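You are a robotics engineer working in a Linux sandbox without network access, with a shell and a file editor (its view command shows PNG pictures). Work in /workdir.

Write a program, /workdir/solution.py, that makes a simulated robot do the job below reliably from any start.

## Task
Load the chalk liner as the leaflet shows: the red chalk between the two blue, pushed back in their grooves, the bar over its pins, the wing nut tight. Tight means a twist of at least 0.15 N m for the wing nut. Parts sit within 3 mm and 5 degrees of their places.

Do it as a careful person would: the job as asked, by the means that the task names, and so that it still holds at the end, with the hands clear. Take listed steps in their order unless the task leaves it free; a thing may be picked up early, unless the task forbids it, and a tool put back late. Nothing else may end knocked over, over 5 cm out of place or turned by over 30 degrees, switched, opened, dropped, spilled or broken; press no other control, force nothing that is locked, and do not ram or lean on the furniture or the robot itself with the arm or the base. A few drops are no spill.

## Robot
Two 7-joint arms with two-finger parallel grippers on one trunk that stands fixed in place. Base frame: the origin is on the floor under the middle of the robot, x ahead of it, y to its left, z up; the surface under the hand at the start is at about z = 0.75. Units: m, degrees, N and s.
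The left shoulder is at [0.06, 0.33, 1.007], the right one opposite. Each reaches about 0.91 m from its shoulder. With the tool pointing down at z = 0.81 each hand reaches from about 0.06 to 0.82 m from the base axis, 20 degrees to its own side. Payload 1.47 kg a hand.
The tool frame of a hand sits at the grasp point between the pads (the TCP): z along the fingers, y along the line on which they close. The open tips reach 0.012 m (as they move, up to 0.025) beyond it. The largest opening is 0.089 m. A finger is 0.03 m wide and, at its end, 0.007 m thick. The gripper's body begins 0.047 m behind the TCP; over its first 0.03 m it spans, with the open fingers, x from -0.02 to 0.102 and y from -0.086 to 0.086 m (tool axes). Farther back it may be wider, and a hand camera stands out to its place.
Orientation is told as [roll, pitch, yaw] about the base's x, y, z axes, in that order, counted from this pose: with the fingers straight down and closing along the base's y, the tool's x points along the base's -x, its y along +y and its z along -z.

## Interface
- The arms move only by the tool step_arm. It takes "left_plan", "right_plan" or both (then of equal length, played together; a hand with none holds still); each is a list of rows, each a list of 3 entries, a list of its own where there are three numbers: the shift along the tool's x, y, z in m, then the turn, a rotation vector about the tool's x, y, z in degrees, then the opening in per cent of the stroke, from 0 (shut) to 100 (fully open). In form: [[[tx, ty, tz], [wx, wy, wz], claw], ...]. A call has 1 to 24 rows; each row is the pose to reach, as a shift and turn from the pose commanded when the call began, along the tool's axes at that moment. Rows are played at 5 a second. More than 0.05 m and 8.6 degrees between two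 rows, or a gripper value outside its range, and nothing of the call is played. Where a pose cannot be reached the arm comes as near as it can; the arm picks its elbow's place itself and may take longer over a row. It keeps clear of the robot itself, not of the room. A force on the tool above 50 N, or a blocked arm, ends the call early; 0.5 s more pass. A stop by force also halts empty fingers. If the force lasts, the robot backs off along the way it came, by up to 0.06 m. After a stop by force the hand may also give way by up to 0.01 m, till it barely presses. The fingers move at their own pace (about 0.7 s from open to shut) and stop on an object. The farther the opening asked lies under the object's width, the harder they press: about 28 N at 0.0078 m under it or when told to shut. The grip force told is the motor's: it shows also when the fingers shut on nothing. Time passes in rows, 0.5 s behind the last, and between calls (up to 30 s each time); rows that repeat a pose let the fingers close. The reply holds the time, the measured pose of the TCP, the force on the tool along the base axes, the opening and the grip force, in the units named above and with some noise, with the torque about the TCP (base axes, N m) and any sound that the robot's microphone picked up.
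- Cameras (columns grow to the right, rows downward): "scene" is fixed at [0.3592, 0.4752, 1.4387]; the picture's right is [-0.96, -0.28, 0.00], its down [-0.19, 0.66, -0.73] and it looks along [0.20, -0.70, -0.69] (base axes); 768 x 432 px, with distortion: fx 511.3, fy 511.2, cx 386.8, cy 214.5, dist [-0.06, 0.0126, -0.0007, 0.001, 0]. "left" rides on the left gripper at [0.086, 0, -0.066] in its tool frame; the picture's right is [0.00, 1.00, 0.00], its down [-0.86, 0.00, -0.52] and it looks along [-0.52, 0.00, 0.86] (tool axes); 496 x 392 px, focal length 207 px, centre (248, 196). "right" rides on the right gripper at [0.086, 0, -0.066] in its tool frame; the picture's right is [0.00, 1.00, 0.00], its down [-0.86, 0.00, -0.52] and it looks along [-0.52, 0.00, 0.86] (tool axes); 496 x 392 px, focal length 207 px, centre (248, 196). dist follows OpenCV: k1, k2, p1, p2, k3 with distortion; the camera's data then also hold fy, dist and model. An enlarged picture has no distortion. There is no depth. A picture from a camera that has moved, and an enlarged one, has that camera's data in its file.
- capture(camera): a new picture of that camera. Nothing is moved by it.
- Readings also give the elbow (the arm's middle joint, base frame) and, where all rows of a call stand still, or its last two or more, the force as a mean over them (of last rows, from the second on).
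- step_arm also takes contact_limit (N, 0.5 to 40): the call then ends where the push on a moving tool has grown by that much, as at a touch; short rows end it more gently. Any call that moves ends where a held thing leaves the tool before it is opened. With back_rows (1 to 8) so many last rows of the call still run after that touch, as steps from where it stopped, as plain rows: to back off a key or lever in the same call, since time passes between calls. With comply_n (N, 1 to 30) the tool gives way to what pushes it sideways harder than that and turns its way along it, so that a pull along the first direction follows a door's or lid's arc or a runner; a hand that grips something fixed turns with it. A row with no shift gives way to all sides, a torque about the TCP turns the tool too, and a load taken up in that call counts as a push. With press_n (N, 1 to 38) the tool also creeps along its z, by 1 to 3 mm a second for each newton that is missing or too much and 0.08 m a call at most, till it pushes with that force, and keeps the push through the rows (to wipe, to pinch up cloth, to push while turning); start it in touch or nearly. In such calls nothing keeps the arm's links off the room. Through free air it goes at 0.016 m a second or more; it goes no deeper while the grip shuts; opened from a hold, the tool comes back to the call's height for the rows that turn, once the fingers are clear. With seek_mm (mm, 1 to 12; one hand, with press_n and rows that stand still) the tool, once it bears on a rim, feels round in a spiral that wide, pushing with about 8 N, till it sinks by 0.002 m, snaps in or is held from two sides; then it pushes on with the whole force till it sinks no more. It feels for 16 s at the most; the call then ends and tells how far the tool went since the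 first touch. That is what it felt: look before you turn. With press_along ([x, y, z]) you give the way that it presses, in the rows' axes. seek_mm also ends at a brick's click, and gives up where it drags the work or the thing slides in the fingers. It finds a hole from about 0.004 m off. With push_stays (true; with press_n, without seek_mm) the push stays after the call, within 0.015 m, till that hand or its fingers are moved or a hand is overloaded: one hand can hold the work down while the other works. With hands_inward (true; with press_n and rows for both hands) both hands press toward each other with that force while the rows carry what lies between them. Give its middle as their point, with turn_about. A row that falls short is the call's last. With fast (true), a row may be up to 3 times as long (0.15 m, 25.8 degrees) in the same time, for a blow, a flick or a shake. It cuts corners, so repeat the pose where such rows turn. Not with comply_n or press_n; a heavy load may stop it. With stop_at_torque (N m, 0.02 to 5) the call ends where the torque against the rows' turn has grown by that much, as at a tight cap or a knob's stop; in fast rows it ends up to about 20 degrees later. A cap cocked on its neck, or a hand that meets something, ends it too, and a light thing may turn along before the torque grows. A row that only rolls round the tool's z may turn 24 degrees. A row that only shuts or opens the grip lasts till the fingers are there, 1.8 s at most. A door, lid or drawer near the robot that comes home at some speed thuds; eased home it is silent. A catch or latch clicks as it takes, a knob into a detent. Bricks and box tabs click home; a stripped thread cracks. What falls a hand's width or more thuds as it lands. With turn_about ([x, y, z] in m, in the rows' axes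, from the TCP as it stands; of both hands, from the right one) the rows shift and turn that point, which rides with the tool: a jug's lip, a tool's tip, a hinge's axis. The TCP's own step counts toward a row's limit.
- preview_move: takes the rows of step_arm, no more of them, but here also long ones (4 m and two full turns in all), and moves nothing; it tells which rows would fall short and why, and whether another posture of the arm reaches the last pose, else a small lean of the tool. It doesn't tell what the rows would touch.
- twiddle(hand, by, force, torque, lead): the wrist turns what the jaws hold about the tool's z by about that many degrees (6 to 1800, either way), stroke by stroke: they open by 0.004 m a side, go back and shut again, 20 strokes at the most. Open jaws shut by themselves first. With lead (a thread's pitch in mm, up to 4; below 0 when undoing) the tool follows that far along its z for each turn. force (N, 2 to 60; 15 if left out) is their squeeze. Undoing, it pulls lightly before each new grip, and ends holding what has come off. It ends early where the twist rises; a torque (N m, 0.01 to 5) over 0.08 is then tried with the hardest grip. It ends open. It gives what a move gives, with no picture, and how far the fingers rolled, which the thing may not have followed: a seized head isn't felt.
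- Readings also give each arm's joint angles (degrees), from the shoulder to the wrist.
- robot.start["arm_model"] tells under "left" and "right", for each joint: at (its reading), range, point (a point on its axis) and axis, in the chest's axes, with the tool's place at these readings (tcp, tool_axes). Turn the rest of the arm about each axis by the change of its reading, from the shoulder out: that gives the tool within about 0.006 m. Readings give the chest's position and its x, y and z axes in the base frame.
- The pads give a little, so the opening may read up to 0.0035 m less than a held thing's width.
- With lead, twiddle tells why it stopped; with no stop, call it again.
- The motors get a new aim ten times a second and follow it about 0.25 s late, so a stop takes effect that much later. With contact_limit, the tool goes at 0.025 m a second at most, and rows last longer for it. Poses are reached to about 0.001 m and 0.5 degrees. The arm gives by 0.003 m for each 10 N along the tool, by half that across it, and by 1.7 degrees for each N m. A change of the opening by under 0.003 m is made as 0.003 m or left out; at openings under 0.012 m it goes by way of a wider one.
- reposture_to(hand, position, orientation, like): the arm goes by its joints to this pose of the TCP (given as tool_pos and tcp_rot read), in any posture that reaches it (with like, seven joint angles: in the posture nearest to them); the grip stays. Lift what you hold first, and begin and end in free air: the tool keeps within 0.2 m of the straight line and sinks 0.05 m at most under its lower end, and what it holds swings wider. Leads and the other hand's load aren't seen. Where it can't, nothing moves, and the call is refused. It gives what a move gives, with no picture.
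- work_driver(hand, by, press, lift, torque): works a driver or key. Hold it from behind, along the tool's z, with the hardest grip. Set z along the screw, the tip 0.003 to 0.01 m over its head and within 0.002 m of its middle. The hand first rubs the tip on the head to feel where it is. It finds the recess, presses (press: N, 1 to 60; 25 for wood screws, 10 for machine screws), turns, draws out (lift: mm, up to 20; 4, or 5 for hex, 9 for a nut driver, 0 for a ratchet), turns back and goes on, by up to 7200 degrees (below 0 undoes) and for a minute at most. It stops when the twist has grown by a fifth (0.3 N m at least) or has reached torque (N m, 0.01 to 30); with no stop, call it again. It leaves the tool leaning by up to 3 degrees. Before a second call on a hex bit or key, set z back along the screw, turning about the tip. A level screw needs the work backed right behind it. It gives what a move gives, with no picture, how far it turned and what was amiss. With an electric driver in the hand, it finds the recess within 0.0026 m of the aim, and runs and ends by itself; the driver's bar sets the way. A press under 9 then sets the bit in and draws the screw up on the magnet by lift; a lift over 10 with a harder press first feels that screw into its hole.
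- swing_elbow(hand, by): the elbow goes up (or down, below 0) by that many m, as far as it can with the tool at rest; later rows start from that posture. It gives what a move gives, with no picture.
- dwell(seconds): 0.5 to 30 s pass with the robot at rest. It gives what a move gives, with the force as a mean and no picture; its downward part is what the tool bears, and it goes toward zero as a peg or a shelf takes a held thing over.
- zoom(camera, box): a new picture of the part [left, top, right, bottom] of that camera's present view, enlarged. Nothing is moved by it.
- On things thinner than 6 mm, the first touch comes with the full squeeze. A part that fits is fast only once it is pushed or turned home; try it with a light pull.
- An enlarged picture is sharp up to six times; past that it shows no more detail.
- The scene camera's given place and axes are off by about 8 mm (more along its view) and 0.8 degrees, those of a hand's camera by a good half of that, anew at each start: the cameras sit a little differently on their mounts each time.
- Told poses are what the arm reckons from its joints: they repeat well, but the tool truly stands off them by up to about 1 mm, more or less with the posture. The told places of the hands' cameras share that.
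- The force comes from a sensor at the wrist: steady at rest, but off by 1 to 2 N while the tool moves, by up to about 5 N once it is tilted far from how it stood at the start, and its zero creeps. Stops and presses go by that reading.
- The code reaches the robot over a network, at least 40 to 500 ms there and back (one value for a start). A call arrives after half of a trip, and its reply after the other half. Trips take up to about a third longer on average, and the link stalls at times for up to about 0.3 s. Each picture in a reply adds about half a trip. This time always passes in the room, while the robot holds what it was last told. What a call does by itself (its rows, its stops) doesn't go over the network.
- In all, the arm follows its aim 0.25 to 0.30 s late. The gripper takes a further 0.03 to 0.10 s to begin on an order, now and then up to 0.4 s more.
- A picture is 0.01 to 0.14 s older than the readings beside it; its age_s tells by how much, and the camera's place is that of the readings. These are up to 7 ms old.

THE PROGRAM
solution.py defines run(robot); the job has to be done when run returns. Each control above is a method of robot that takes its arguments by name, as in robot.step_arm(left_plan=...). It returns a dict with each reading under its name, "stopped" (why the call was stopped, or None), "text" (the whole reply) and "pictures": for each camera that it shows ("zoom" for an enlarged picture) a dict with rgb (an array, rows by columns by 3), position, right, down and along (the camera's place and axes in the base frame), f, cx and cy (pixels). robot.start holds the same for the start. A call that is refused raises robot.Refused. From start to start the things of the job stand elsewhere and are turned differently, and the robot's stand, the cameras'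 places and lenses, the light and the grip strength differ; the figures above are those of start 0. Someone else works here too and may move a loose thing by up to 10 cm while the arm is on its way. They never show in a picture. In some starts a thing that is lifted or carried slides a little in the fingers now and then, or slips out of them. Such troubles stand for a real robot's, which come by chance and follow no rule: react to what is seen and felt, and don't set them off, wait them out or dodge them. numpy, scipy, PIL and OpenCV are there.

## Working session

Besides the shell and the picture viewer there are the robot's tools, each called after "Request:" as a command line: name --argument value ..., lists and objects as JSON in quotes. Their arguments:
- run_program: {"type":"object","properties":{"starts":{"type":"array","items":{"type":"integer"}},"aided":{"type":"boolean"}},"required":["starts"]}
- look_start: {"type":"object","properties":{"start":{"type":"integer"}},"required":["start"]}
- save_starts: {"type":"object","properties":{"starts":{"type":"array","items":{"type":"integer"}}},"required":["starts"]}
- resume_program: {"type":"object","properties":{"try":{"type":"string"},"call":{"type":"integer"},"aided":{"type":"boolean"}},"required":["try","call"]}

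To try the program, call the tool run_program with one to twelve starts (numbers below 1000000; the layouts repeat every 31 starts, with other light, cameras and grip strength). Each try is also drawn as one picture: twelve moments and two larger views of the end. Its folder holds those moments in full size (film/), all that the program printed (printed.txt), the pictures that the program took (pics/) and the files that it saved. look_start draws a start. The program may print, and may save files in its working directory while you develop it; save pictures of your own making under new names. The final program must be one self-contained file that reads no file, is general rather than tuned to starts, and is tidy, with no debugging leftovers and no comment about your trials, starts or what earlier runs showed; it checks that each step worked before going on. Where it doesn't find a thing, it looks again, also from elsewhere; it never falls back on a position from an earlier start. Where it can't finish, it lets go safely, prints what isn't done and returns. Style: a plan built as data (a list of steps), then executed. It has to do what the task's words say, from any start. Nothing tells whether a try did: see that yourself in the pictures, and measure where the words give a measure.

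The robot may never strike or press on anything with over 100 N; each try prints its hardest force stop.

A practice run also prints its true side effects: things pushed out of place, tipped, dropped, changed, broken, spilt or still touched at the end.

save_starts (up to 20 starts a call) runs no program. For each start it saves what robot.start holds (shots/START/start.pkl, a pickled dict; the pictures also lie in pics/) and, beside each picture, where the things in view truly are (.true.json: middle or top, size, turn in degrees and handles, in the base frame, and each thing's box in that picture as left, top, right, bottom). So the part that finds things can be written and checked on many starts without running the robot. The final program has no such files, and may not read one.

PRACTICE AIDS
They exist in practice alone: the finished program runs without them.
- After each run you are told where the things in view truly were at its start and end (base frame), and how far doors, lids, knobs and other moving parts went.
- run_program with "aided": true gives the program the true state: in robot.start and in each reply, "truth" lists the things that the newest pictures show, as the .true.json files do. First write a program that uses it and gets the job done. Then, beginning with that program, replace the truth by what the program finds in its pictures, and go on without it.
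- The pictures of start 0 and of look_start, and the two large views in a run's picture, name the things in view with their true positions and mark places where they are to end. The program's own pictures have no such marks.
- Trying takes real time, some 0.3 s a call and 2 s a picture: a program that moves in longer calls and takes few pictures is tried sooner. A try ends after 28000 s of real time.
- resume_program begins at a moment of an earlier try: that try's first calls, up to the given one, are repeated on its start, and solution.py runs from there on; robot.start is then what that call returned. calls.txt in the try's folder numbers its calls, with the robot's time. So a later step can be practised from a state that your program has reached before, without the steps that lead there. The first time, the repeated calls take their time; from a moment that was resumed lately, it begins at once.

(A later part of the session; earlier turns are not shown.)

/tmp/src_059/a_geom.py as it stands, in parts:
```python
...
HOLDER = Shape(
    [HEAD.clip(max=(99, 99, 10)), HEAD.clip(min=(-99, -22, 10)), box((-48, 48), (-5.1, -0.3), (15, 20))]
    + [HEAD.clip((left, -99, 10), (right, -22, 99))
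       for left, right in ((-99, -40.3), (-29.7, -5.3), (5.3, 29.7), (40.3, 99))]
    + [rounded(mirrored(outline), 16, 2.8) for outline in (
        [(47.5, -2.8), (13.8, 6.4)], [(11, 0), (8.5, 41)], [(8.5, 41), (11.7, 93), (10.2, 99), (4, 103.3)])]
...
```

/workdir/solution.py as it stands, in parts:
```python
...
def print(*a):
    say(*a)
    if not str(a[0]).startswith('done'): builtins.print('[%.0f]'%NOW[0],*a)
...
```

```bash
cd /workdir; grep -v "^\[......\] \(done\|==\)" runs/060_start46/trace.txt | cut -c1-190 | grep -v "on_holder\|see holder" | head -90
```

```text
[ 291.0]   confirm wing nut #0 True best 0.69 764.6 219.1 762.5 0.2 0.2 90.8
[ 291.0] pick wing nut left cost 0.71 w 2.8 tool [763.  219.1 797.1] z [ 0.08  0.   -1.  ] x [ 0.01 -1.    0.  ] held 0.0 0.0 34.7 -0.0 -180.0 0.0 [-16.  66.  57.  48. -51.  84. -58.]
[ 293.6]   see wing nut #1 True score 0.70 n 206 moved [-0.7 -0.4 -0. ] at 763.9 218.7 762.5 -0.1 0.2 90.5
[ 299.7]   see wing nut #2 True score 0.69 n 181 moved [0.2 0.1 0.1] at 764.1 218.9 762.5 -0.2 -0.1 90.6
[ 302.7]   held #3 -0.8 0.4 33.2 -0.9 -180.0 -0.2 score ['0.61'] w 2.9 [-17.  70.  58.  56. -57.  73. -60.]
[ 302.7]   taken after 15
[ 307.8] DROP 0 [-41. -43. 172.   7.]
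[ 308.9]     play [0. 0. 0.] z 838.2 F [-0.01  0.1  -0.21]
[ 308.9]   setback: dropped
[ 311.6]   confirm wing nut #4 True best 0.64 632.4 -17.4 791.3 0.2 -0.4 172.6
[ 311.6]   at -41.7 -42.4 28.1 0.3 -0.4 172.3
[ 313.4]   confirm holder #5 True best 0.76 673.7 25.2 763.1 0.2 0.2 0.5
[ 315.8]   see bar #6 True score 0.86 n 174 moved [ 0.1 -0.1  0.1] at 672.8 2.1 787.5 0.1 0.1 0.4
[ 318.0]   see blue chalk #7 True score 0.92 n 64 moved [ 0.2  0.4 -0.1] at 638.8 -37.3 778.4 0.0 0.0 -89.2
[ 319.5]   see red chalk #8 True score 0.81 n 77 moved [-0.2  0.4  0.1] at 673.1 -36.8 778.4 0.0 0.0 -89.4
[ 320.9]   see blue chalk #9 True score 0.89 n 77 moved [0.1 0.1 0.1] at 708.4 -36.7 778.4 0.0 0.0 -89.9
[ 322.3]   see blue chalk #10 True score 0.88 n 77 moved [0. 0. 0.] at 708.3 -36.7 778.4 0.0 0.0 -89.9
[ 323.8]   see red chalk #11 True score 0.80 n 77 moved [ 0. -0.  0.] at 673.2 -36.8 778.3 0.0 0.0 -89.4
[ 325.2]   see blue chalk #12 True score 0.91 n 64 moved [0. 0. 0.] at 639.0 -37.1 778.4 0.0 0.0 -89.2
[ 326.6]   see bar #13 True score 0.86 n 173 moved [-0. -0. -0.] at 672.7 2.2 787.4 0.1 -0.0 0.3
[ 328.3]   see blue chalk #14 True score 0.91 n 64 moved [-0.  0. -0.] at 638.8 -37.1 778.4 0.0 0.0 -89.2
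[ 329.8]   see red chalk #15 True score 0.81 n 77 moved [0.  0.2 0. ] at 673.2 -36.8 778.3 0.0 0.0 -89.3
[ 331.2]   see blue chalk #16 True score 0.88 n 77 moved [-0.  -0.   0.1] at 708.5 -36.9 778.3 0.0 0.0 -89.8
[ 331.2]   cleared in 22
[ 332.9]   confirm wing nut #17 True best 0.66 632.3 -17.7 791.5 0.0 -0.9 172.6
[ 332.9] pick wing nut left cost 0.00 w 2.8 tool [632.2 -18.1 826.1] z [ 0.    0.01 -1.  ] x [ 0.99 -0.13  0.  ] held -0.0 0.0 34.7 0.0 180.0 -0.0 [  2.  49.  53.  74. -38.  75.  74.]
[ 334.8]   see wing nut #18 True score 0.61 n 206 moved [ 0.3 -0.8  0. ] at 632.5 -18.5 791.5 0.1 -0.0 172.7
[ 340.9]   see wing nut #19 True score 0.63 n 187 moved [-0.1  0.2  0. ] at 632.5 -18.3 791.5 0.1 -0.4 173.0
[ 344.1]   held #20 -0.2 0.4 34.9 1.4 180.0 0.4 score ['0.60'] w 2.9 [  3.  60.  52.  65. -46.  75.  44.]
[ 344.1]   taken after 13
[ 347.6] DROP 1 [ -7. -25. 266.  21.]
[ 348.7]     play [0. 0. 0.] z 855.4 F [ 0.2   0.11 -0.12]
[ 348.7]   setback: dropped
[ 350.3]   confirm wing nut #21 True best 0.58 665.1 -0.3 792.6 -4.9 -4.5 -93.4
[ 350.3]   at -8.3 -25.3 29.2 -4.8 -4.7 -94.0
[ 357.8]   confirm holder #22 True best 0.72 673.9 24.8 763.1 0.2 0.3 0.5
[ 360.4]   see bar #23 True score 0.84 n 191 moved [0.  0.  0.1] at 672.8 2.1 787.8 0.1 0.2 0.4
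[ 362.6]   see blue chalk #24 True score 0.95 n 64 moved [0.  0.1 0.1] at 638.8 -37.2 778.3 0.0 0.0 -89.2
[ 364.0]   see red chalk #25 True score 0.87 n 77 moved [-0.1 -0.2 -0.2] at 673.1 -37.2 778.5 0.0 0.0 -89.4
[ 365.4]   see blue chalk #26 True score 0.86 n 76 moved [ 0.1 -0.   0. ] at 708.5 -37.0 778.4 0.0 0.0 -89.9
[ 366.9]   see blue chalk #27 True score 0.85 n 76 moved [ 0.   0.1 -0. ] at 708.5 -37.1 778.4 0.0 0.0 -90.0
[ 368.4]   see red chalk #28 True score 0.87 n 77 moved [0.1 0.1 0.1] at 673.1 -37.2 778.5 0.0 0.0 -89.5
[ 369.8]   see blue chalk #29 True score 0.94 n 65 moved [-0.1 -0.1 -0.2] at 638.7 -37.5 778.5 0.0 0.0 -89.2
[ 371.2]   see bar #30 True score 0.85 n 188 moved [-0.1 -0.  -0.1] at 672.7 1.9 787.6 0.1 0.2 0.4
[ 372.6]   see blue chalk #31 True score 0.94 n 65 moved [0.  0.  0.1] at 638.8 -37.4 778.4 0.0 0.0 -89.2
[ 374.0]   see red chalk #32 True score 0.85 n 77 moved [-0. -0.  0.] at 673.1 -37.2 778.5 0.0 0.0 -89.4
[ 375.6]   see blue chalk #33 True score 0.86 n 76 moved [ 0.  0. -0.] at 708.5 -37.2 778.5 0.0 0.0 -89.9
[ 375.6]   cleared in 27
[ 377.1]   confirm wing nut #34 True best 0.64 665.2 0.8 791.7 0.2 0.1 -94.1
[ 377.1] pick wing nut left cost 0.00 w 2.8 tool [665.2   0.8 826.3] z [ 0. -0. -1.] x [0.07 1.   0.  ] held 0.1 -0.0 34.7 -0.0 -179.8 0.0 [  8.  54.  47.  59. -36.  80.  88.]
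[ 379.6]   see wing nut #35 True score 0.57 n 178 moved [ 0.8 -0.9  0.1] at 666.0 -0.1 791.7 0.1 -0.3 -93.9
[ 384.5]   see wing nut #36 True score 0.56 n 145 moved [ 0.3 -0.   0. ] at 666.3 -0.1 791.7 0.1 -0.1 -94.0
[ 387.6]   held #37 -0.1 0.4 34.9 -1.5 -179.8 -0.3 score ['0.62'] w 2.9 [ 10.  59.  37.  56. -33.  74. 128.]
[ 387.6]   taken after 12
[ 391.5] DROP 2 [-22. -17. 251.   9.]
[ 392.6]     play [0. 0. 0.] z 843.2 F [ 0.06 -0.08  0.27]
[ 392.6]   setback: dropped
[ 395.9]   confirm wing nut #38 True best 0.61 650.3 8.5 791.6 0.1 -0.2 -109.8
[ 395.9]   at -22.9 -16.2 28.0 0.4 -0.3 -110.4
[ 397.4]   confirm holder #39 True best 0.72 673.8 24.6 763.0 0.3 0.3 0.5
[ 399.4]   see bar #40 True score 0.84 n 185 moved [ 0.1 -0.   0. ] at 672.8 2.0 787.6 0.1 0.1 0.4
[ 400.8]   see blue chalk #41 True score 0.95 n 64 moved [0.  0.1 0. ] at 639.0 -37.4 778.4 0.0 0.0 -89.2
[ 402.2]   see red chalk #42 True score 0.87 n 77 moved [0.  0.1 0.1] at 673.0 -36.9 778.4 0.0 0.0 -89.4
[ 403.6]   see blue chalk #43 True score 0.86 n 76 moved [-0. -0.  0.] at 708.2 -37.1 778.5 0.0 0.0 -89.9
[ 405.3]   see blue chalk #44 True score 0.84 n 76 moved [-0.  0.  0.] at 708.1 -37.1 778.4 0.0 0.0 -89.9
[ 406.7]   see red chalk #45 True score 0.86 n 77 moved [-0.  -0.1 -0. ] at 673.0 -37.2 778.4 0.0 0.0 -89.4
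[ 408.1]   see blue chalk #46 True score 0.94 n 64 moved [-0.  -0.  -0.1] at 638.8 -37.5 778.5 0.0 0.0 -89.2
[ 409.5]   see bar #47 True score 0.85 n 184 moved [-0.  0. -0.] at 672.5 1.9 787.5 0.2 0.1 0.4
[ 411.0]   see blue chalk #48 True score 0.94 n 65 moved [-0.  -0.   0.1] at 638.9 -37.6 778.4 0.0 0.0 -89.2
[ 412.4]   see red chalk #49 True score 0.87 n 77 moved [0. 0. 0.] at 673.1 -37.1 778.4 0.0 0.0 -89.4
[ 413.8]   see blue chalk #50 True score 0.86 n 76 moved [-0.  -0.1 -0.1] at 708.4 -37.1 778.5 0.0 0.0 -89.9
[ 413.8]   cleared in 21
[ 415.4]   confirm wing nut #51 True best 0.66 650.3 8.5 791.6 0.3 0.1 -109.9
[ 415.4] pick wing nut left cost 0.00 w 2.8 tool [650.3   8.5 826.3] z [ 0. -0. -1.] x [0.34 0.94 0.  ] held 0.1 -0.0 34.7 -0.0 -179.8 0.0 [  4.  52.  50.  67. -38.  78.  90.]
[ 417.4]   see wing nut #52 True score 0.57 n 178 moved [ 0.8 -0.5  0. ] at 651.1 8.1 791.7 0.0 -0.1 -109.6
[ 422.3]   see wing nut #53 True score 0.57 n 145 moved [ 0.1 -0.4 -0. ] at 651.2 7.7 791.7 0.1 -0.2 -109.5
[ 425.4]   held #54 0.3 0.5 35.7 -1.9 -179.8 0.1 score ['0.60'] w 2.9 [  5.  56.  43.  65. -36.  72. 116.]
[ 425.4]   taken after 12
[ 430.1] DROP 3 [-50.  22. 107.  10.]
[ 431.2]     play [0. 0. 0.] z 844.5 F [ 0.18  0.14 -0.14]
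[ 431.2]   setback: dropped
[ 434.7]   confirm wing nut #55 True best 0.62 623.7 46.4 763.4 -0.2 -0.2 107.4
[ 434.7]   at -49.0 21.9 -0.2 -0.4 -0.3 106.9
[ 436.7]   confirm holder #56 True best 0.71 674.2 25.8 763.4 -0.0 0.0 0.5
[ 439.0]   see bar #57 True score 0.86 n 243 moved [-0.1  0.1 -0.1] at 672.8 2.7 787.3 0.1 0.0 0.4
[ 441.3]   see blue chalk #58 True score 0.87 n 68 moved [-0.  -0.1  0. ] at 639.1 -37.0 778.2 0.0 0.0 -89.2
[ 442.7]   see red chalk #59 True score 0.85 n 81 moved [-0.  -0.2  0.1] at 673.4 -36.4 778.2 0.0 0.0 -89.5
[ 444.2]   see blue chalk #60 True score 0.79 n 80 moved [-0.  -0.   0.2] at 708.8 -36.2 778.3 0.0 0.0 -89.9
[ 445.6]   see blue chalk #61 True score 0.83 n 80 moved [-0.  -0.   0.1] at 708.6 -36.5 778.3 0.0 0.0 -89.9
[ 447.2]   see red chalk #62 True score 0.84 n 81 moved [-0.  0.  0.] at 673.5 -36.7 778.1 0.0 0.0 -89.4
```

View /workdir/runs/060_start46/film.png

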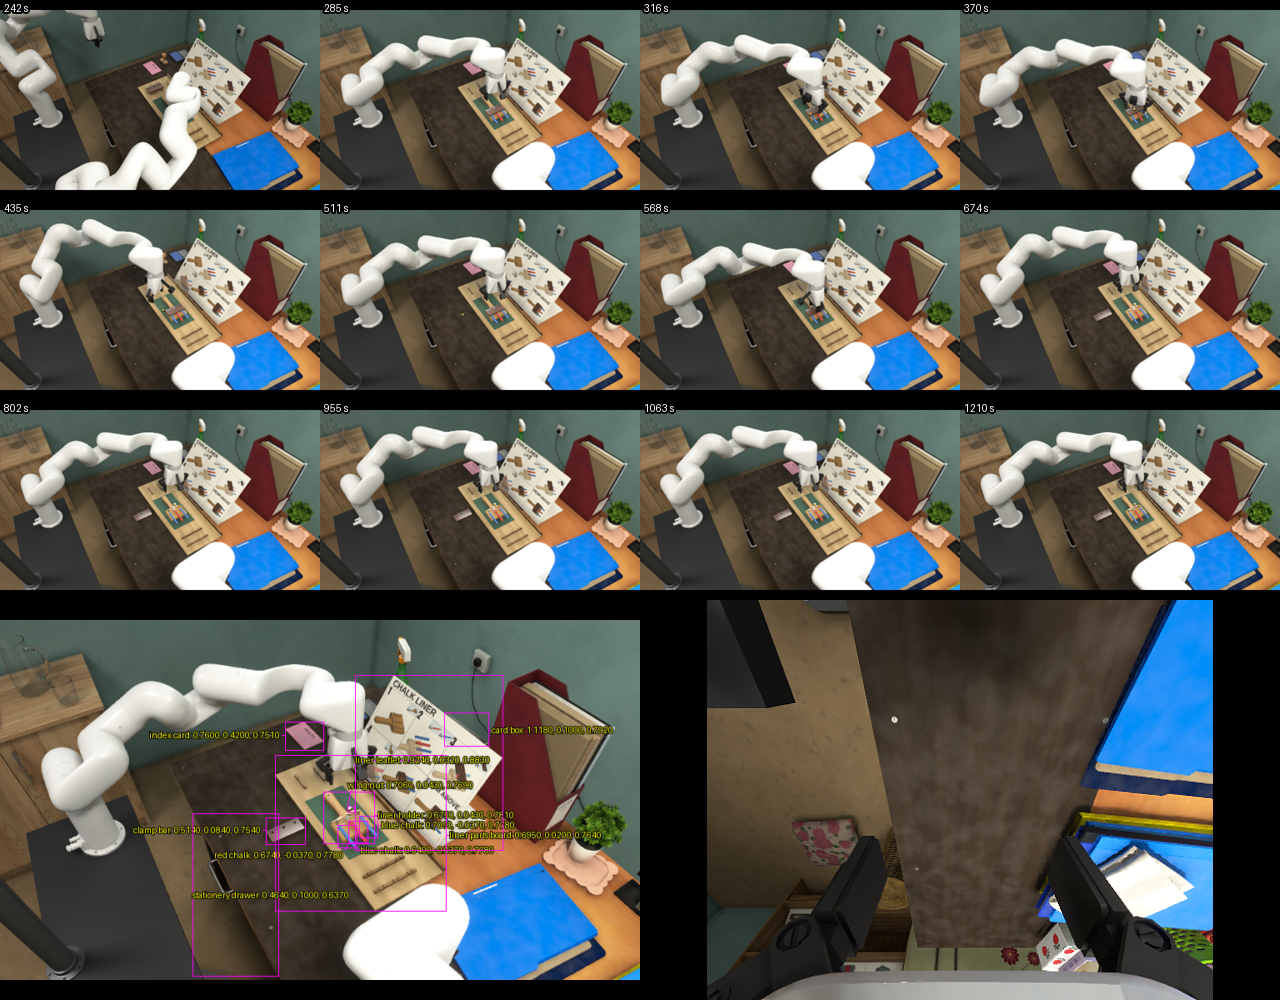

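```bash
cd /workdir; grep -v "^\[......\] \(done\|==\)" runs/060_start46/trace.txt | cut -c1-190 | grep -v "on_holder\|see holder\|see .* chalk\|see bar" | awk -F'[][]' '$2+0>447 && $2+0<720'
```

```text
[ 454.4]   cleared in 23
[ 456.4]   confirm wing nut #68 True best 0.67 623.7 46.8 763.4 -0.3 -0.0 107.6
[ 456.4] pick wing nut left cost 0.00 w 2.8 tool [623.6  46.8 798. ] z [ 0.  0. -1.] x [ 0.3  -0.95  0.  ] held 0.0 0.0 34.7 -0.0 -179.8 0.0 [-23.  49.  66.  93. -47.  70.  13.]
[ 459.5]   see wing nut #69 True score 0.64 n 158 moved [-0.3 -0.8  0.1] at 623.3 46.0 763.5 -0.0 -0.0 107.5
[ 465.4]   see wing nut #70 True score 0.73 n 96 moved [-0.   0.2 -0.1] at 623.3 46.1 763.5 0.1 -0.0 107.5
[ 468.5]   held #71 0.2 0.5 34.7 -1.8 -179.8 -0.3 score ['0.67'] w 2.9 [-14.  61.  63.  82. -55.  71. -18.]
[ 468.5]   taken after 14
[ 472.4] DROP 4 [-47. -10. 135.   6.]
[ 473.5]     play [0. 0. 0.] z 839.9 F [ 0.47  0.21 -0.24]
[ 473.5]   setback: dropped
[ 476.8]   confirm wing nut #72 True best 0.68 626.9 15.1 791.2 -0.1 0.4 134.2
[ 476.8]   at -46.4 -10.0 27.9 -0.3 0.4 133.7
[ 478.6]   confirm holder #73 True best 0.73 673.9 25.4 763.2 0.1 0.0 0.6
[ 480.3]   confirm wing nut #74 True best 0.69 626.6 15.2 791.2 -0.5 -0.4 134.9
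[ 480.3] pick wing nut left cost 0.00 w 2.8 tool [626.4  15.1 825.8] z [ 0.01  0.01 -1.  ] x [ 0.71 -0.71  0.  ] held 0.1 -0.0 34.7 0.0 -179.7 0.0 [-14.  47.  63.  86. -43.  73.  34.]
[ 482.3]   see wing nut #75 True score 0.62 n 178 moved [-0.3 -0.5  0. ] at 626.3 14.7 791.2 0.2 -0.1 135.0
[ 487.2]   see wing nut #76 True score 0.63 n 187 moved [-0.1 -0.1 -0.1] at 626.2 14.7 791.2 0.1 0.1 134.8
[ 490.3]   held #77 -0.4 0.5 34.2 -1.3 -179.7 -0.1 score ['0.66'] w 2.9 [ -6.  59.  59.  74. -51.  74.   9.]
[ 490.3] put_down 514.7 85.4 750.4 0.0 0.0 0.0 tool z [ 0.  0. -1.] x [-1.    0.01 -0.  ] wrist_at 137
[ 495.7]   held #78 -0.4 0.5 34.7 -1.9 -179.7 0.0 score ['0.66'] w 2.9 [ -36.   63.   80.  112.  -68.   72. -111.]
[ 499.6] STOP left stopped in row 6 (left hand): the force on the tool changed by as much as was asked; the commanded pose now li at [514.9  84.8 782.9] F [ 0.4  0.  -0.2] M [-0.02  0.07  0.
[ 521.1]   cleared in 48
[ 524.1]   confirm wing nut #90 True best 0.63 515.0 84.3 750.4 -0.2 -0.1 -0.6
[ 524.1] pick wing nut left cost 0.00 w 2.8 tool [515.   84.4 785. ] z [-0. -0. -1.] x [-1.    0.01  0.  ] held -0.0 0.0 34.7 0.0 179.9 -0.0 [-43.  48.  80. 114. -53.  67. -41.]
[ 529.2]   see wing nut #91 True score 0.65 n 178 moved [-1.1  0.1  0.1] at 513.9 84.4 750.5 -0.0 0.1 -0.5
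[ 534.2]   see wing nut #92 True score 0.72 n 139 moved [-0.1  0.3  0. ] at 513.8 84.8 750.5 -0.0 0.2 -0.5
[ 537.3]   held #93 0.1 0.4 35.2 0.7 179.9 0.4 score ['0.60'] w 3.1 [ -36.   63.   79.  112.  -68.   71. -111.]
[ 537.3]   taken after 16
[ 541.6] DROP 5 [16. 17. 75. 15.]
[ 542.8]     play [0. 0. 0.] z 850.3 F [ 0.28 -0.51 -0.2 ]
[ 542.8]   setback: dropped
[ 548.5]   confirm wing nut #95 True best 0.57 696.1 42.4 769.9 59.1 74.1 54.7
[ 548.5]   at 22.5 17.4 6.5 59.3 73.9 54.4
[ 553.0]   confirm holder #96 True best 0.79 674.2 24.7 763.4 -0.1 -0.1 0.3
[ 554.6]   confirm wing nut #97 True best 0.56 696.2 42.6 769.9 58.9 74.2 55.1
[ 554.6] scoop wing nut
[ 554.6] rake wing nut False
[ 554.6] pick bar left cost 0.40 w 45.0 tool [673.8   1.8 808.5] z [ 0. -0. -1.] x [-1.   -0.01  0.  ] held 0.0 0.0 21.0 -0.0 180.0 0.0 [ -2.  68.  62.  47. -55.  87. -62.]
[ 575.9]   held #100 -0.0 0.2 20.8 0.0 -179.8 -0.5 score ['0.87', '0.87'] w 45.2 [   2.   73.   66.   51.  -62.   83. -131.]
[ 575.9] put_down 514.7 85.4 754.4 0.0 0.0 0.0 tool z [ 0.    0.01 -1.  ] x [-1. -0. -0.] wrist_at 137
[ 581.1]   held #101 0.0 0.3 20.8 -0.0 -179.8 -0.2 score ['0.89', '0.89'] w 45.2 [ -35.   60.   77.  112.  -66.   68. -111.]
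[ 592.5]   confirm wing nut #102 True best 0.58 696.2 42.0 769.9 58.9 74.4 55.2
[ 592.5] scoop wing nut
[ 592.5] rake wing nut False
[ 592.5]   setback: the wing nut lies where no hand can take it
[ 601.6]   confirm holder #103 True best 0.81 674.3 24.5 763.3 -0.2 -0.0 0.5
[ 603.8]   confirm wing nut #104 True best 0.58 696.3 42.5 769.9 59.0 74.2 54.8
[ 603.8] scoop wing nut
[ 603.8] rake wing nut False
[ 603.8]   setback: the wing nut lies where no hand can take it
[ 612.3]   confirm holder #105 True best 0.81 673.9 24.4 763.3 -0.3 0.0 0.5
[ 613.8]   confirm wing nut #106 True best 0.58 696.2 42.8 769.9 59.1 74.1 54.7
[ 613.8] scoop wing nut
[ 613.8] rake wing nut False
[ 613.8]   setback: the wing nut lies where no hand can take it
[ 622.5]   confirm holder #107 True best 0.80 673.9 24.5 763.4 -0.3 -0.0 0.5
[ 624.0]   confirm wing nut #108 True best 0.58 696.1 42.6 769.9 58.6 74.7 55.4
[ 624.0] scoop wing nut
[ 624.0] rake wing nut False
[ 624.0]   setback: the wing nut lies where no hand can take it
[ 633.3]   confirm holder #109 True best 0.79 674.1 24.4 763.2 -0.2 0.0 0.5
[ 634.8]   confirm wing nut #110 True best 0.59 696.2 42.6 769.9 58.9 74.3 55.0
[ 634.8] scoop wing nut
[ 634.8] rake wing nut False
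[ 634.8]   setback: the wing nut lies where no hand can take it
[ 643.6]   confirm holder #111 True best 0.82 674.2 24.5 763.3 -0.3 0.0 0.5
[ 645.2]   confirm wing nut #112 True best 0.57 696.0 42.3 769.9 58.7 74.5 55.3
[ 645.2] scoop wing nut
[ 645.2] rake wing nut False
[ 645.2]   setback: the wing nut lies where no hand can take it
[ 645.2] NOT DONE ['the holder found and clear', 'a blue chalk back in the far groove', 'the red chalk back in the middle groove', 'a blue chalk back in the near groove', 'the bar over its p
[ 645.2]   cleared in 102
[ 654.2]   confirm wing nut #113 True best 0.58 696.0 42.5 769.9 58.9 74.3 55.1
[ 654.2] scoop wing nut
[ 654.2] rake wing nut False
[ 654.2]   setback: the wing nut lies where no hand can take it
[ 663.6]   confirm holder #114 True best 0.81 674.1 24.6 763.3 -0.3 -0.0 0.5
[ 665.9]   confirm wing nut #115 True best 0.59 696.1 42.5 769.9 58.8 74.4 55.2
[ 665.9] scoop wing nut
[ 665.9] rake wing nut False
[ 665.9]   setback: the wing nut lies where no hand can take it
[ 674.5]   confirm holder #116 True best 0.81 674.2 24.5 763.4 -0.3 -0.0 0.5
[ 676.7]   confirm wing nut #117 True best 0.56 696.3 42.4 769.9 58.8 74.4 55.2
[ 676.7] scoop wing nut
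[ 676.7] rake wing nut False
[ 676.7]   setback: the wing nut lies where no hand can take it
[ 686.0]   confirm holder #118 True best 0.80 674.4 24.5 763.5 -0.3 -0.1 0.5
[ 687.4]   confirm wing nut #119 True best 0.61 696.3 42.7 769.9 58.8 74.5 55.2
[ 687.4] scoop wing nut
[ 687.4] rake wing nut False
[ 687.4]   setback: the wing nut lies where no hand can take it
[ 696.5]   confirm holder #120 True best 0.81 674.3 25.0 763.3 -0.3 -0.0 0.5
[ 697.9]   confirm wing nut #121 True best 0.57 696.2 42.6 769.9 58.7 74.5 55.2
[ 697.9] scoop wing nut
[ 697.9] rake wing nut False
[ 697.9]   setback: the wing nut lies where no hand can take it
[ 706.6]   confirm holder #122 True best 0.80 674.2 24.9 763.3 -0.2 0.0 0.5
[ 708.0]   confirm wing nut #123 True best 0.57 696.2 42.9 769.9 58.8 74.5 55.1
[ 708.0] scoop wing nut
[ 708.0] rake wing nut False
[ 708.0]   setback: the wing nut lies where no hand can take it
[ 717.6]   confirm holder #124 True best 0.81 674.2 24.6 763.3 -0.3 0.0 0.5
[ 719.0]   confirm wing nut #125 True best 0.58 696.3 42.8 769.9 58.8 74.4 55.2
[ 719.0] scoop wing nut
[ 719.0] rake wing nut False
[ 719.0]   setback: the wing nut lies where no hand can take it
[ 719.0] NOT DONE ['the holder found and clear', 'a blue chalk back in the far groove', 'the red chalk back in the middle groove', 'a blue chalk back in the near groove', 'the bar over its p
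```

```bash
cd /workdir; sed -n 1,135p dev/src/a_geom.py; dev/build.sh; python3 - <<'EOF'
from solution import *
P=np.r_[HOLDER.at,HOLDER.points]*1000
for y in (38,50,60,70,80,85):
    s=P[(abs(P[:,1]-y)<15.3)]; print(y, 2*abs(s[:,0]).max())
EOF
```

```text
"""Load the chalk liner: three chalks into their grooves, the bar over its pins, the wing nut tight.

The job is a list of steps (PLAN, at the end of this file).  Each step is a loop of look, act and
look again, so a part that was moved, slid in the fingers or fell is found anew and fetched.
Things are found by fitting the edges of their shapes to the hand cameras' pictures.
Units are metres, degrees and newtons; a pose is a 4 x 4 matrix in the base frame.
"""
from collections import Counter, namedtuple
from functools import lru_cache, partial
from itertools import cycle, islice, product

import cv2
import numpy as np
from numpy.linalg import inv, norm
from scipy.ndimage import gaussian_filter1d
from scipy.optimize import least_squares
from scipy.spatial import ConvexHull
from scipy.spatial.transform import Rotation

MM = 0.001
X, Y, Z = np.eye(3)
LEVEL = X + Y       # times a vector: its level part


class Setback(Exception):
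    """An action did not work out; the step it belongs to looks again and starts over."""


# ---------------------------------------------------------------------------------- poses

def rot(vector):
    return Rotation.from_rotvec(np.asarray(vector, float), degrees=True).as_matrix()


def rotvec(matrix):
    return Rotation.from_matrix(matrix[:3, :3]).as_rotvec(degrees=True)


def frame(place=(0, 0, 0), axes=np.eye(3)):
    pose = np.eye(4)
    pose[:3, :3], pose[:3, 3] = axes, place
    return pose


def shift(x=0.0, y=0.0, z=0.0):
    return frame((x, y, z))


def turn(x=0.0, y=0.0, z=0.0):
    return frame(axes=rot((x, y, z)))


def apply(pose, points):
    return np.asarray(points) @ pose[:3, :3].T + pose[:3, 3]


def unit(vector):
    return vector / (norm(vector, axis=-1, keepdims=True) + 1e-12)


def wrap(angle, period=360.0):
    return (angle + period / 2) % period - period / 2


def azimuth(vector):
    return float(np.degrees(np.arctan2(vector[1], vector[0])))


def angle_between(a, b):
    return float(np.degrees(np.arctan2(norm(np.cross(a, b)), a @ b)))


def swing(a, b):
    """The shortest turn (a rotation vector) from direction a to direction b."""
    return unit(np.cross(a, b)) * angle_between(a, b)


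def raised(pose, height):
    return shift(z=height) @ pose


DOWN = turn(y=180)      # the tool with its fingers straight down, closing along y


def tool_pose(place, yaw):
    return frame(place) @ turn(z=yaw) @ DOWN


# --------------------------------------------------------------------------------- shapes

def box(xs, ys, zs):
    return np.array(list(product(xs, ys, zs)), float)


def ring(x, y, z, radius, count=24):
    a = np.arange(count) * 2 * np.pi / count
    return np.c_[x + radius * np.cos(a), y + radius * np.sin(a), np.full(count, z)]


def lathe(x, y, *profile):
    """A round body about an upright axis, from (radius, height) pairs."""
    return np.vstack([ring(x, y, z, radius) for radius, z in profile])


def mirrored(outline):
    return list(outline) + [(-x, y) for x, y in outline]


def rounded(outline, top, radius):
    """A slab with rounded edges, which stands out from the outline by their radius."""
    bend = [(radius * np.cos(a), radius * (1 - np.sin(a))) for a in np.radians((0, 30, 60, 90))]
    return np.vstack([ring(x, y, z, out, 12) for x, y in outline for out, up in bend for z in (up, top - up)])


class Shape:
    """A union of convex solids, each given by its corners in mm, with points along its edges.

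    holes are (x, y, z, radius) of round openings in a face that looks along +z (or along -z
    where the radius is negative).
    """

    def __init__(self, solids, spacing=2.0, holes=()):
        self.corners = [np.asarray(solid, float) * MM for solid in solids]
        self.points = np.vstack(self.corners)
        self.low, self.high = self.points.min(axis=0), self.points.max(axis=0)
        self.middle = (self.low + self.high) / 2
        self.boxes = [(corners.min(axis=0), corners.max(axis=0)) for corners in self.corners]
        hulls = [ConvexHull(corners) for corners in self.corners]
        self.planes = [np.unique(hull.equations.round(7), axis=0) for hull in hulls]
        rows = [row for hull in hulls for row in self._edge_points(hull, spacing * MM)]
        for x, y, z, radius in holes:
            rim = ring(0, 0, 0, 1.0, 20)
            rows += [np.r_[(np.array([x, y, z]) + abs(radius) * r) * MM, np.cross(Z, r),
                           np.sign(radius) * Z, np.sign(radius) * Z, 1] for r in rim]
        rows = np.array(rows)
2188 solution.py
[0] 38 24.623809523809527
[0] 50 25.430769230769233
[0] 60 26.661538461538463
[0] 70 27.892307692307696
[0] 80 29.0
[0] 85 29.0
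```

```bash
cd /workdir; cat dev/src/b_hand.py; grep -l move_holder runs/*/trace.txt | head; grep -n "pick holder" runs/*/trace.txt | cut -c1-200 | head
```

```text
# --------------------------------------------------------------------------------- motion

ROOMY_POSTURE = [-85, 45, 85, 115, -40, 75, -60]      # elbow outward, all joints far from their ends


class Hand:
    """One arm: its last readings, moves to poses in the base frame, and its camera."""

    def __init__(self, robot, side):
        self.robot, self.side = robot, side
        self.sense = 1 if side == "right" else -1
        model = robot.start["arm_model"][side]
        points = np.array(model["point"])
        self.shoulder = points[0] + robot.start["chest position"]
        self.length = norm(points[3] - points[1]) + norm(points[4] - points[3])
        wrist = np.array(model["tool_axes"]) @ (np.array(model["tcp"]) - points[5])
        self.wrist_aside, self.wrist_back = norm(wrist[:2]), wrist[2]
        self.mount = np.eye(4)      # the camera's true pose in its told frame
        self.balance = np.ones(3)   # the factors on its red, green and blue that undo its colour cast
        self.read(robot.start)
        self.asked = min(self.opening, STROKE)

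    def read(self, reply):
        def reading(name):
            return reply[f"{self.side}_{name}"]
        axes = Rotation.from_euler("xyz", reading("tcp_rot"), degrees=True).as_matrix()
        self.pose = frame(reading("tool_pos"), axes) @ DOWN
        self.force = np.array(reply.get(f"{self.side}_mean force", reading("contact_force")))
        self.opening, self.squeeze = reading("width"), reading("gripper_force")
        self.joints = reading("joint angles")
        self.wrist = self.sense * self.joints[6]
        self.stopped = reply.get("stopped")

    @property
    def place(self):
        return self.pose[:3, 3]

    @property
    def holding(self):
        return self.squeeze > 2.5 and self.opening > max(self.asked + 0.5 * MM, 1.2 * MM)

    @property
    def cramped(self):
        """Whether the arm has drifted into a posture in which a joint may run into its end."""
        return self.joints[1] < 0 or self.joints[5] < 10 or max(abs(self.joints[k]) for k in (0, 2, 4)) > 145

    def spare_reach(self, pose):
        """How much farther the arm could stretch at this pose of the tool."""
        way = pose[:3, :3].T @ (pose[:3, 3] - self.shoulder) - self.wrist_back * Z
        return self.length - np.hypot(norm(way[:2]) - self.wrist_aside, way[2])

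    def wrist_at(self, pose):
        """Roughly the last joint's angle at this pose; it grows with a turn about the tool's z."""
        outward = unit((pose[:3, 3] - self.shoulder) * LEVEL)
        return wrap(15 * self.sense - azimuth(pose[:3, :3].T @ rot(swing(-Z, pose[:3, 2])) @ outward))

    def can(self, pose):
        """Whether the arm takes this pose with ease, and with its wrist well above the tool."""
        way = pose[:3, 3] - self.shoulder
        return (self.spare_reach(pose) > 7 * MM and norm(way[:2]) > 0.25
                and abs(self.wrist_at(pose)) < 155 and unit(way[:2]) @ pose[:2, 2] < 0.72)

    def drawn_in(self, pose, spare=15 * MM):
        """The pose, brought toward the shoulder as far as it lies out of reach."""
        for _ in range(100):
            if self.spare_reach(pose) >= spare:
                break
            pose = frame(5 * MM * unit((self.shoulder - pose[:3, 3]) * LEVEL)) @ pose
        return pose

    def call(self, control, **arguments):
        try:
            self.read(control(**arguments))
        except self.robot.Refused as refusal:
            raise Setback(f"a move was refused: {refusal}") from refusal
        return self.stopped

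    def play(self, rows, **options):
        """Plays rows of (shift, turn) in the tool's axes; tells why it stopped early, if it did."""
        claw = float(np.clip(100 * self.asked / STROKE, 0, 100))
        plan = [[[float(v) for v in way], [float(v) for v in angle], claw] for way, angle in rows]
        return self.call(self.robot.step_arm, **{f"{self.side}_plan": plan}, **options)

    def reposture(self, goal):
        angles = Rotation.from_matrix((goal @ DOWN)[:3, :3]).as_euler("xyz", degrees=True)
        self.call(self.robot.reposture_to, hand=self.side, position=goal[:3, 3].tolist(),
                  orientation=angles.tolist(), like=ROOMY_POSTURE)

    def rest(self, rows=3, **options):
        return self.play([(np.zeros(3), np.zeros(3))] * rows, **options)

    def jaws(self, opening):
        self.asked = opening
        self.rest(1)

    def spin(self, angle, step=20.0, **options):
        """Rolls the tool about its own z, which is clockwise from above when it points down."""
        count = max(1, int(np.ceil(abs(angle) / step)))
        return self.play([(np.zeros(3), Z * angle * (k + 1) / count) for k in range(count)], **options)

    def ease(self):
        """Takes back a downward push, which is stored in the arm's give."""
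        for _ in range(3):
            if self.force[2] > 3.5:
                self.play([(-Z * GIVE * (self.force[2] - 1) * share, np.zeros(3)) for share in (0.5, 1, 1)])

    def route(self, start, goal, step, wrist=None):
        """Poses on the straight way, rolling the way round that keeps the wrist inside its range."""
        lean = swing(start[:3, 2], goal[:3, 2])
        roll = rotvec((rot(lean) @ start[:3, :3]).T @ goal[:3, :3])[2]
        way = goal[:3, 3] - start[:3, 3]

        def on_the_way(t, roll):
            return frame(start[:3, 3] + way * t, rot(lean * t) @ start[:3, :3] @ rot(Z * roll * t))

        wrist = self.wrist_at(start) if wrist is None else wrist
        wrist += wrap(self.wrist_at(on_the_way(1, 0)) - self.wrist_at(start))
        if abs(roll) > 10 or abs(wrist + roll) > 200:
            roll += 360 * round((self.wrist_at(goal) - wrist - roll) / 360)
        count = int(max(1, np.ceil(norm(way) / step), np.ceil(np.hypot(norm(lean), roll) / 8)))
        return [on_the_way(k / count, roll) for k in range(1, count + 1)]

    def move(self, goal, step=0.04, **options):
        poses = self.route(self.pose, goal, step, self.wrist)
        for part in np.array_split(poses, int(np.ceil(len(poses) / 22))):
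            if self.play([(pose[:3, 3], rotvec(pose)) for pose in inv(self.pose) @ part], **options):
                break
        return self.stopped

    def off(self, goal):
        """The distance and the angle between the tool and a pose."""
        return norm(goal[:3, 3] - self.place), norm(rotvec(inv(self.pose) @ goal))

    def go(self, goal, within=2 * MM, step=0.04):
        """A move through free air that has to arrive."""
        for attempt in range(3):
            if self.move(goal, step):
                raise Setback(f"the {self.side} hand was stopped: {self.stopped}")
            distance, angle = self.off(goal)
            if distance < within * (1 + attempt) and angle < within / MM + attempt:
                return
        if distance > 4 * MM or angle > 3:
            raise Setback(f"the {self.side} hand falls short of its pose")

    def feel(self, goal, force, step=3 * MM):
        """Moves slowly toward a pose; tells whether it was stopped on the way."""
        return bool(self.move(goal, step, contact_limit=force))

    def picture(self):
        return self._view(self.robot.capture(camera=self.side)["pictures"][self.side])

    def close_up(self, points):
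        """An enlarged picture that just holds these points."""
        whole = self.robot.start["pictures"][self.side]
        size = np.array(whole["rgb"].shape[1::-1], float)
        seen = apply(inv(self.pose @ CAMERA @ self.mount), points)
        pixels = seen[:, :2] / seen[:, 2:].clip(min=0.01) * whole["f"] + (whole["cx"], whole["cy"])
        low, high = pixels.min(axis=0).clip(0, size), pixels.max(axis=0).clip(0, size)
        half = size / 2 * np.clip(((high - low) / size).max(), 1 / 5.5, 1)
        middle = ((low + high) / 2).clip(half, size - half)
        corners = [int(round(v)) for v in (*(middle - half), *(middle + half))]
        return self._view(self.robot.zoom(camera=self.side, box=corners)["pictures"]["zoom"])

    def _view(self, picture):
        return View(picture, self.mount, self.opening, self.balance)
runs/058_start46/trace.txt:734:[2403.5] pick holder left cost 0.00 w 23.5 tool [660.9  70.7 791. ] z [ 0. -0. -1.] x [-0.39 -0.92  0.  ] held 38.0 -0.0 27.7 127.2 -127.2 -0.1 [-100.   70.  118.  115. 
```

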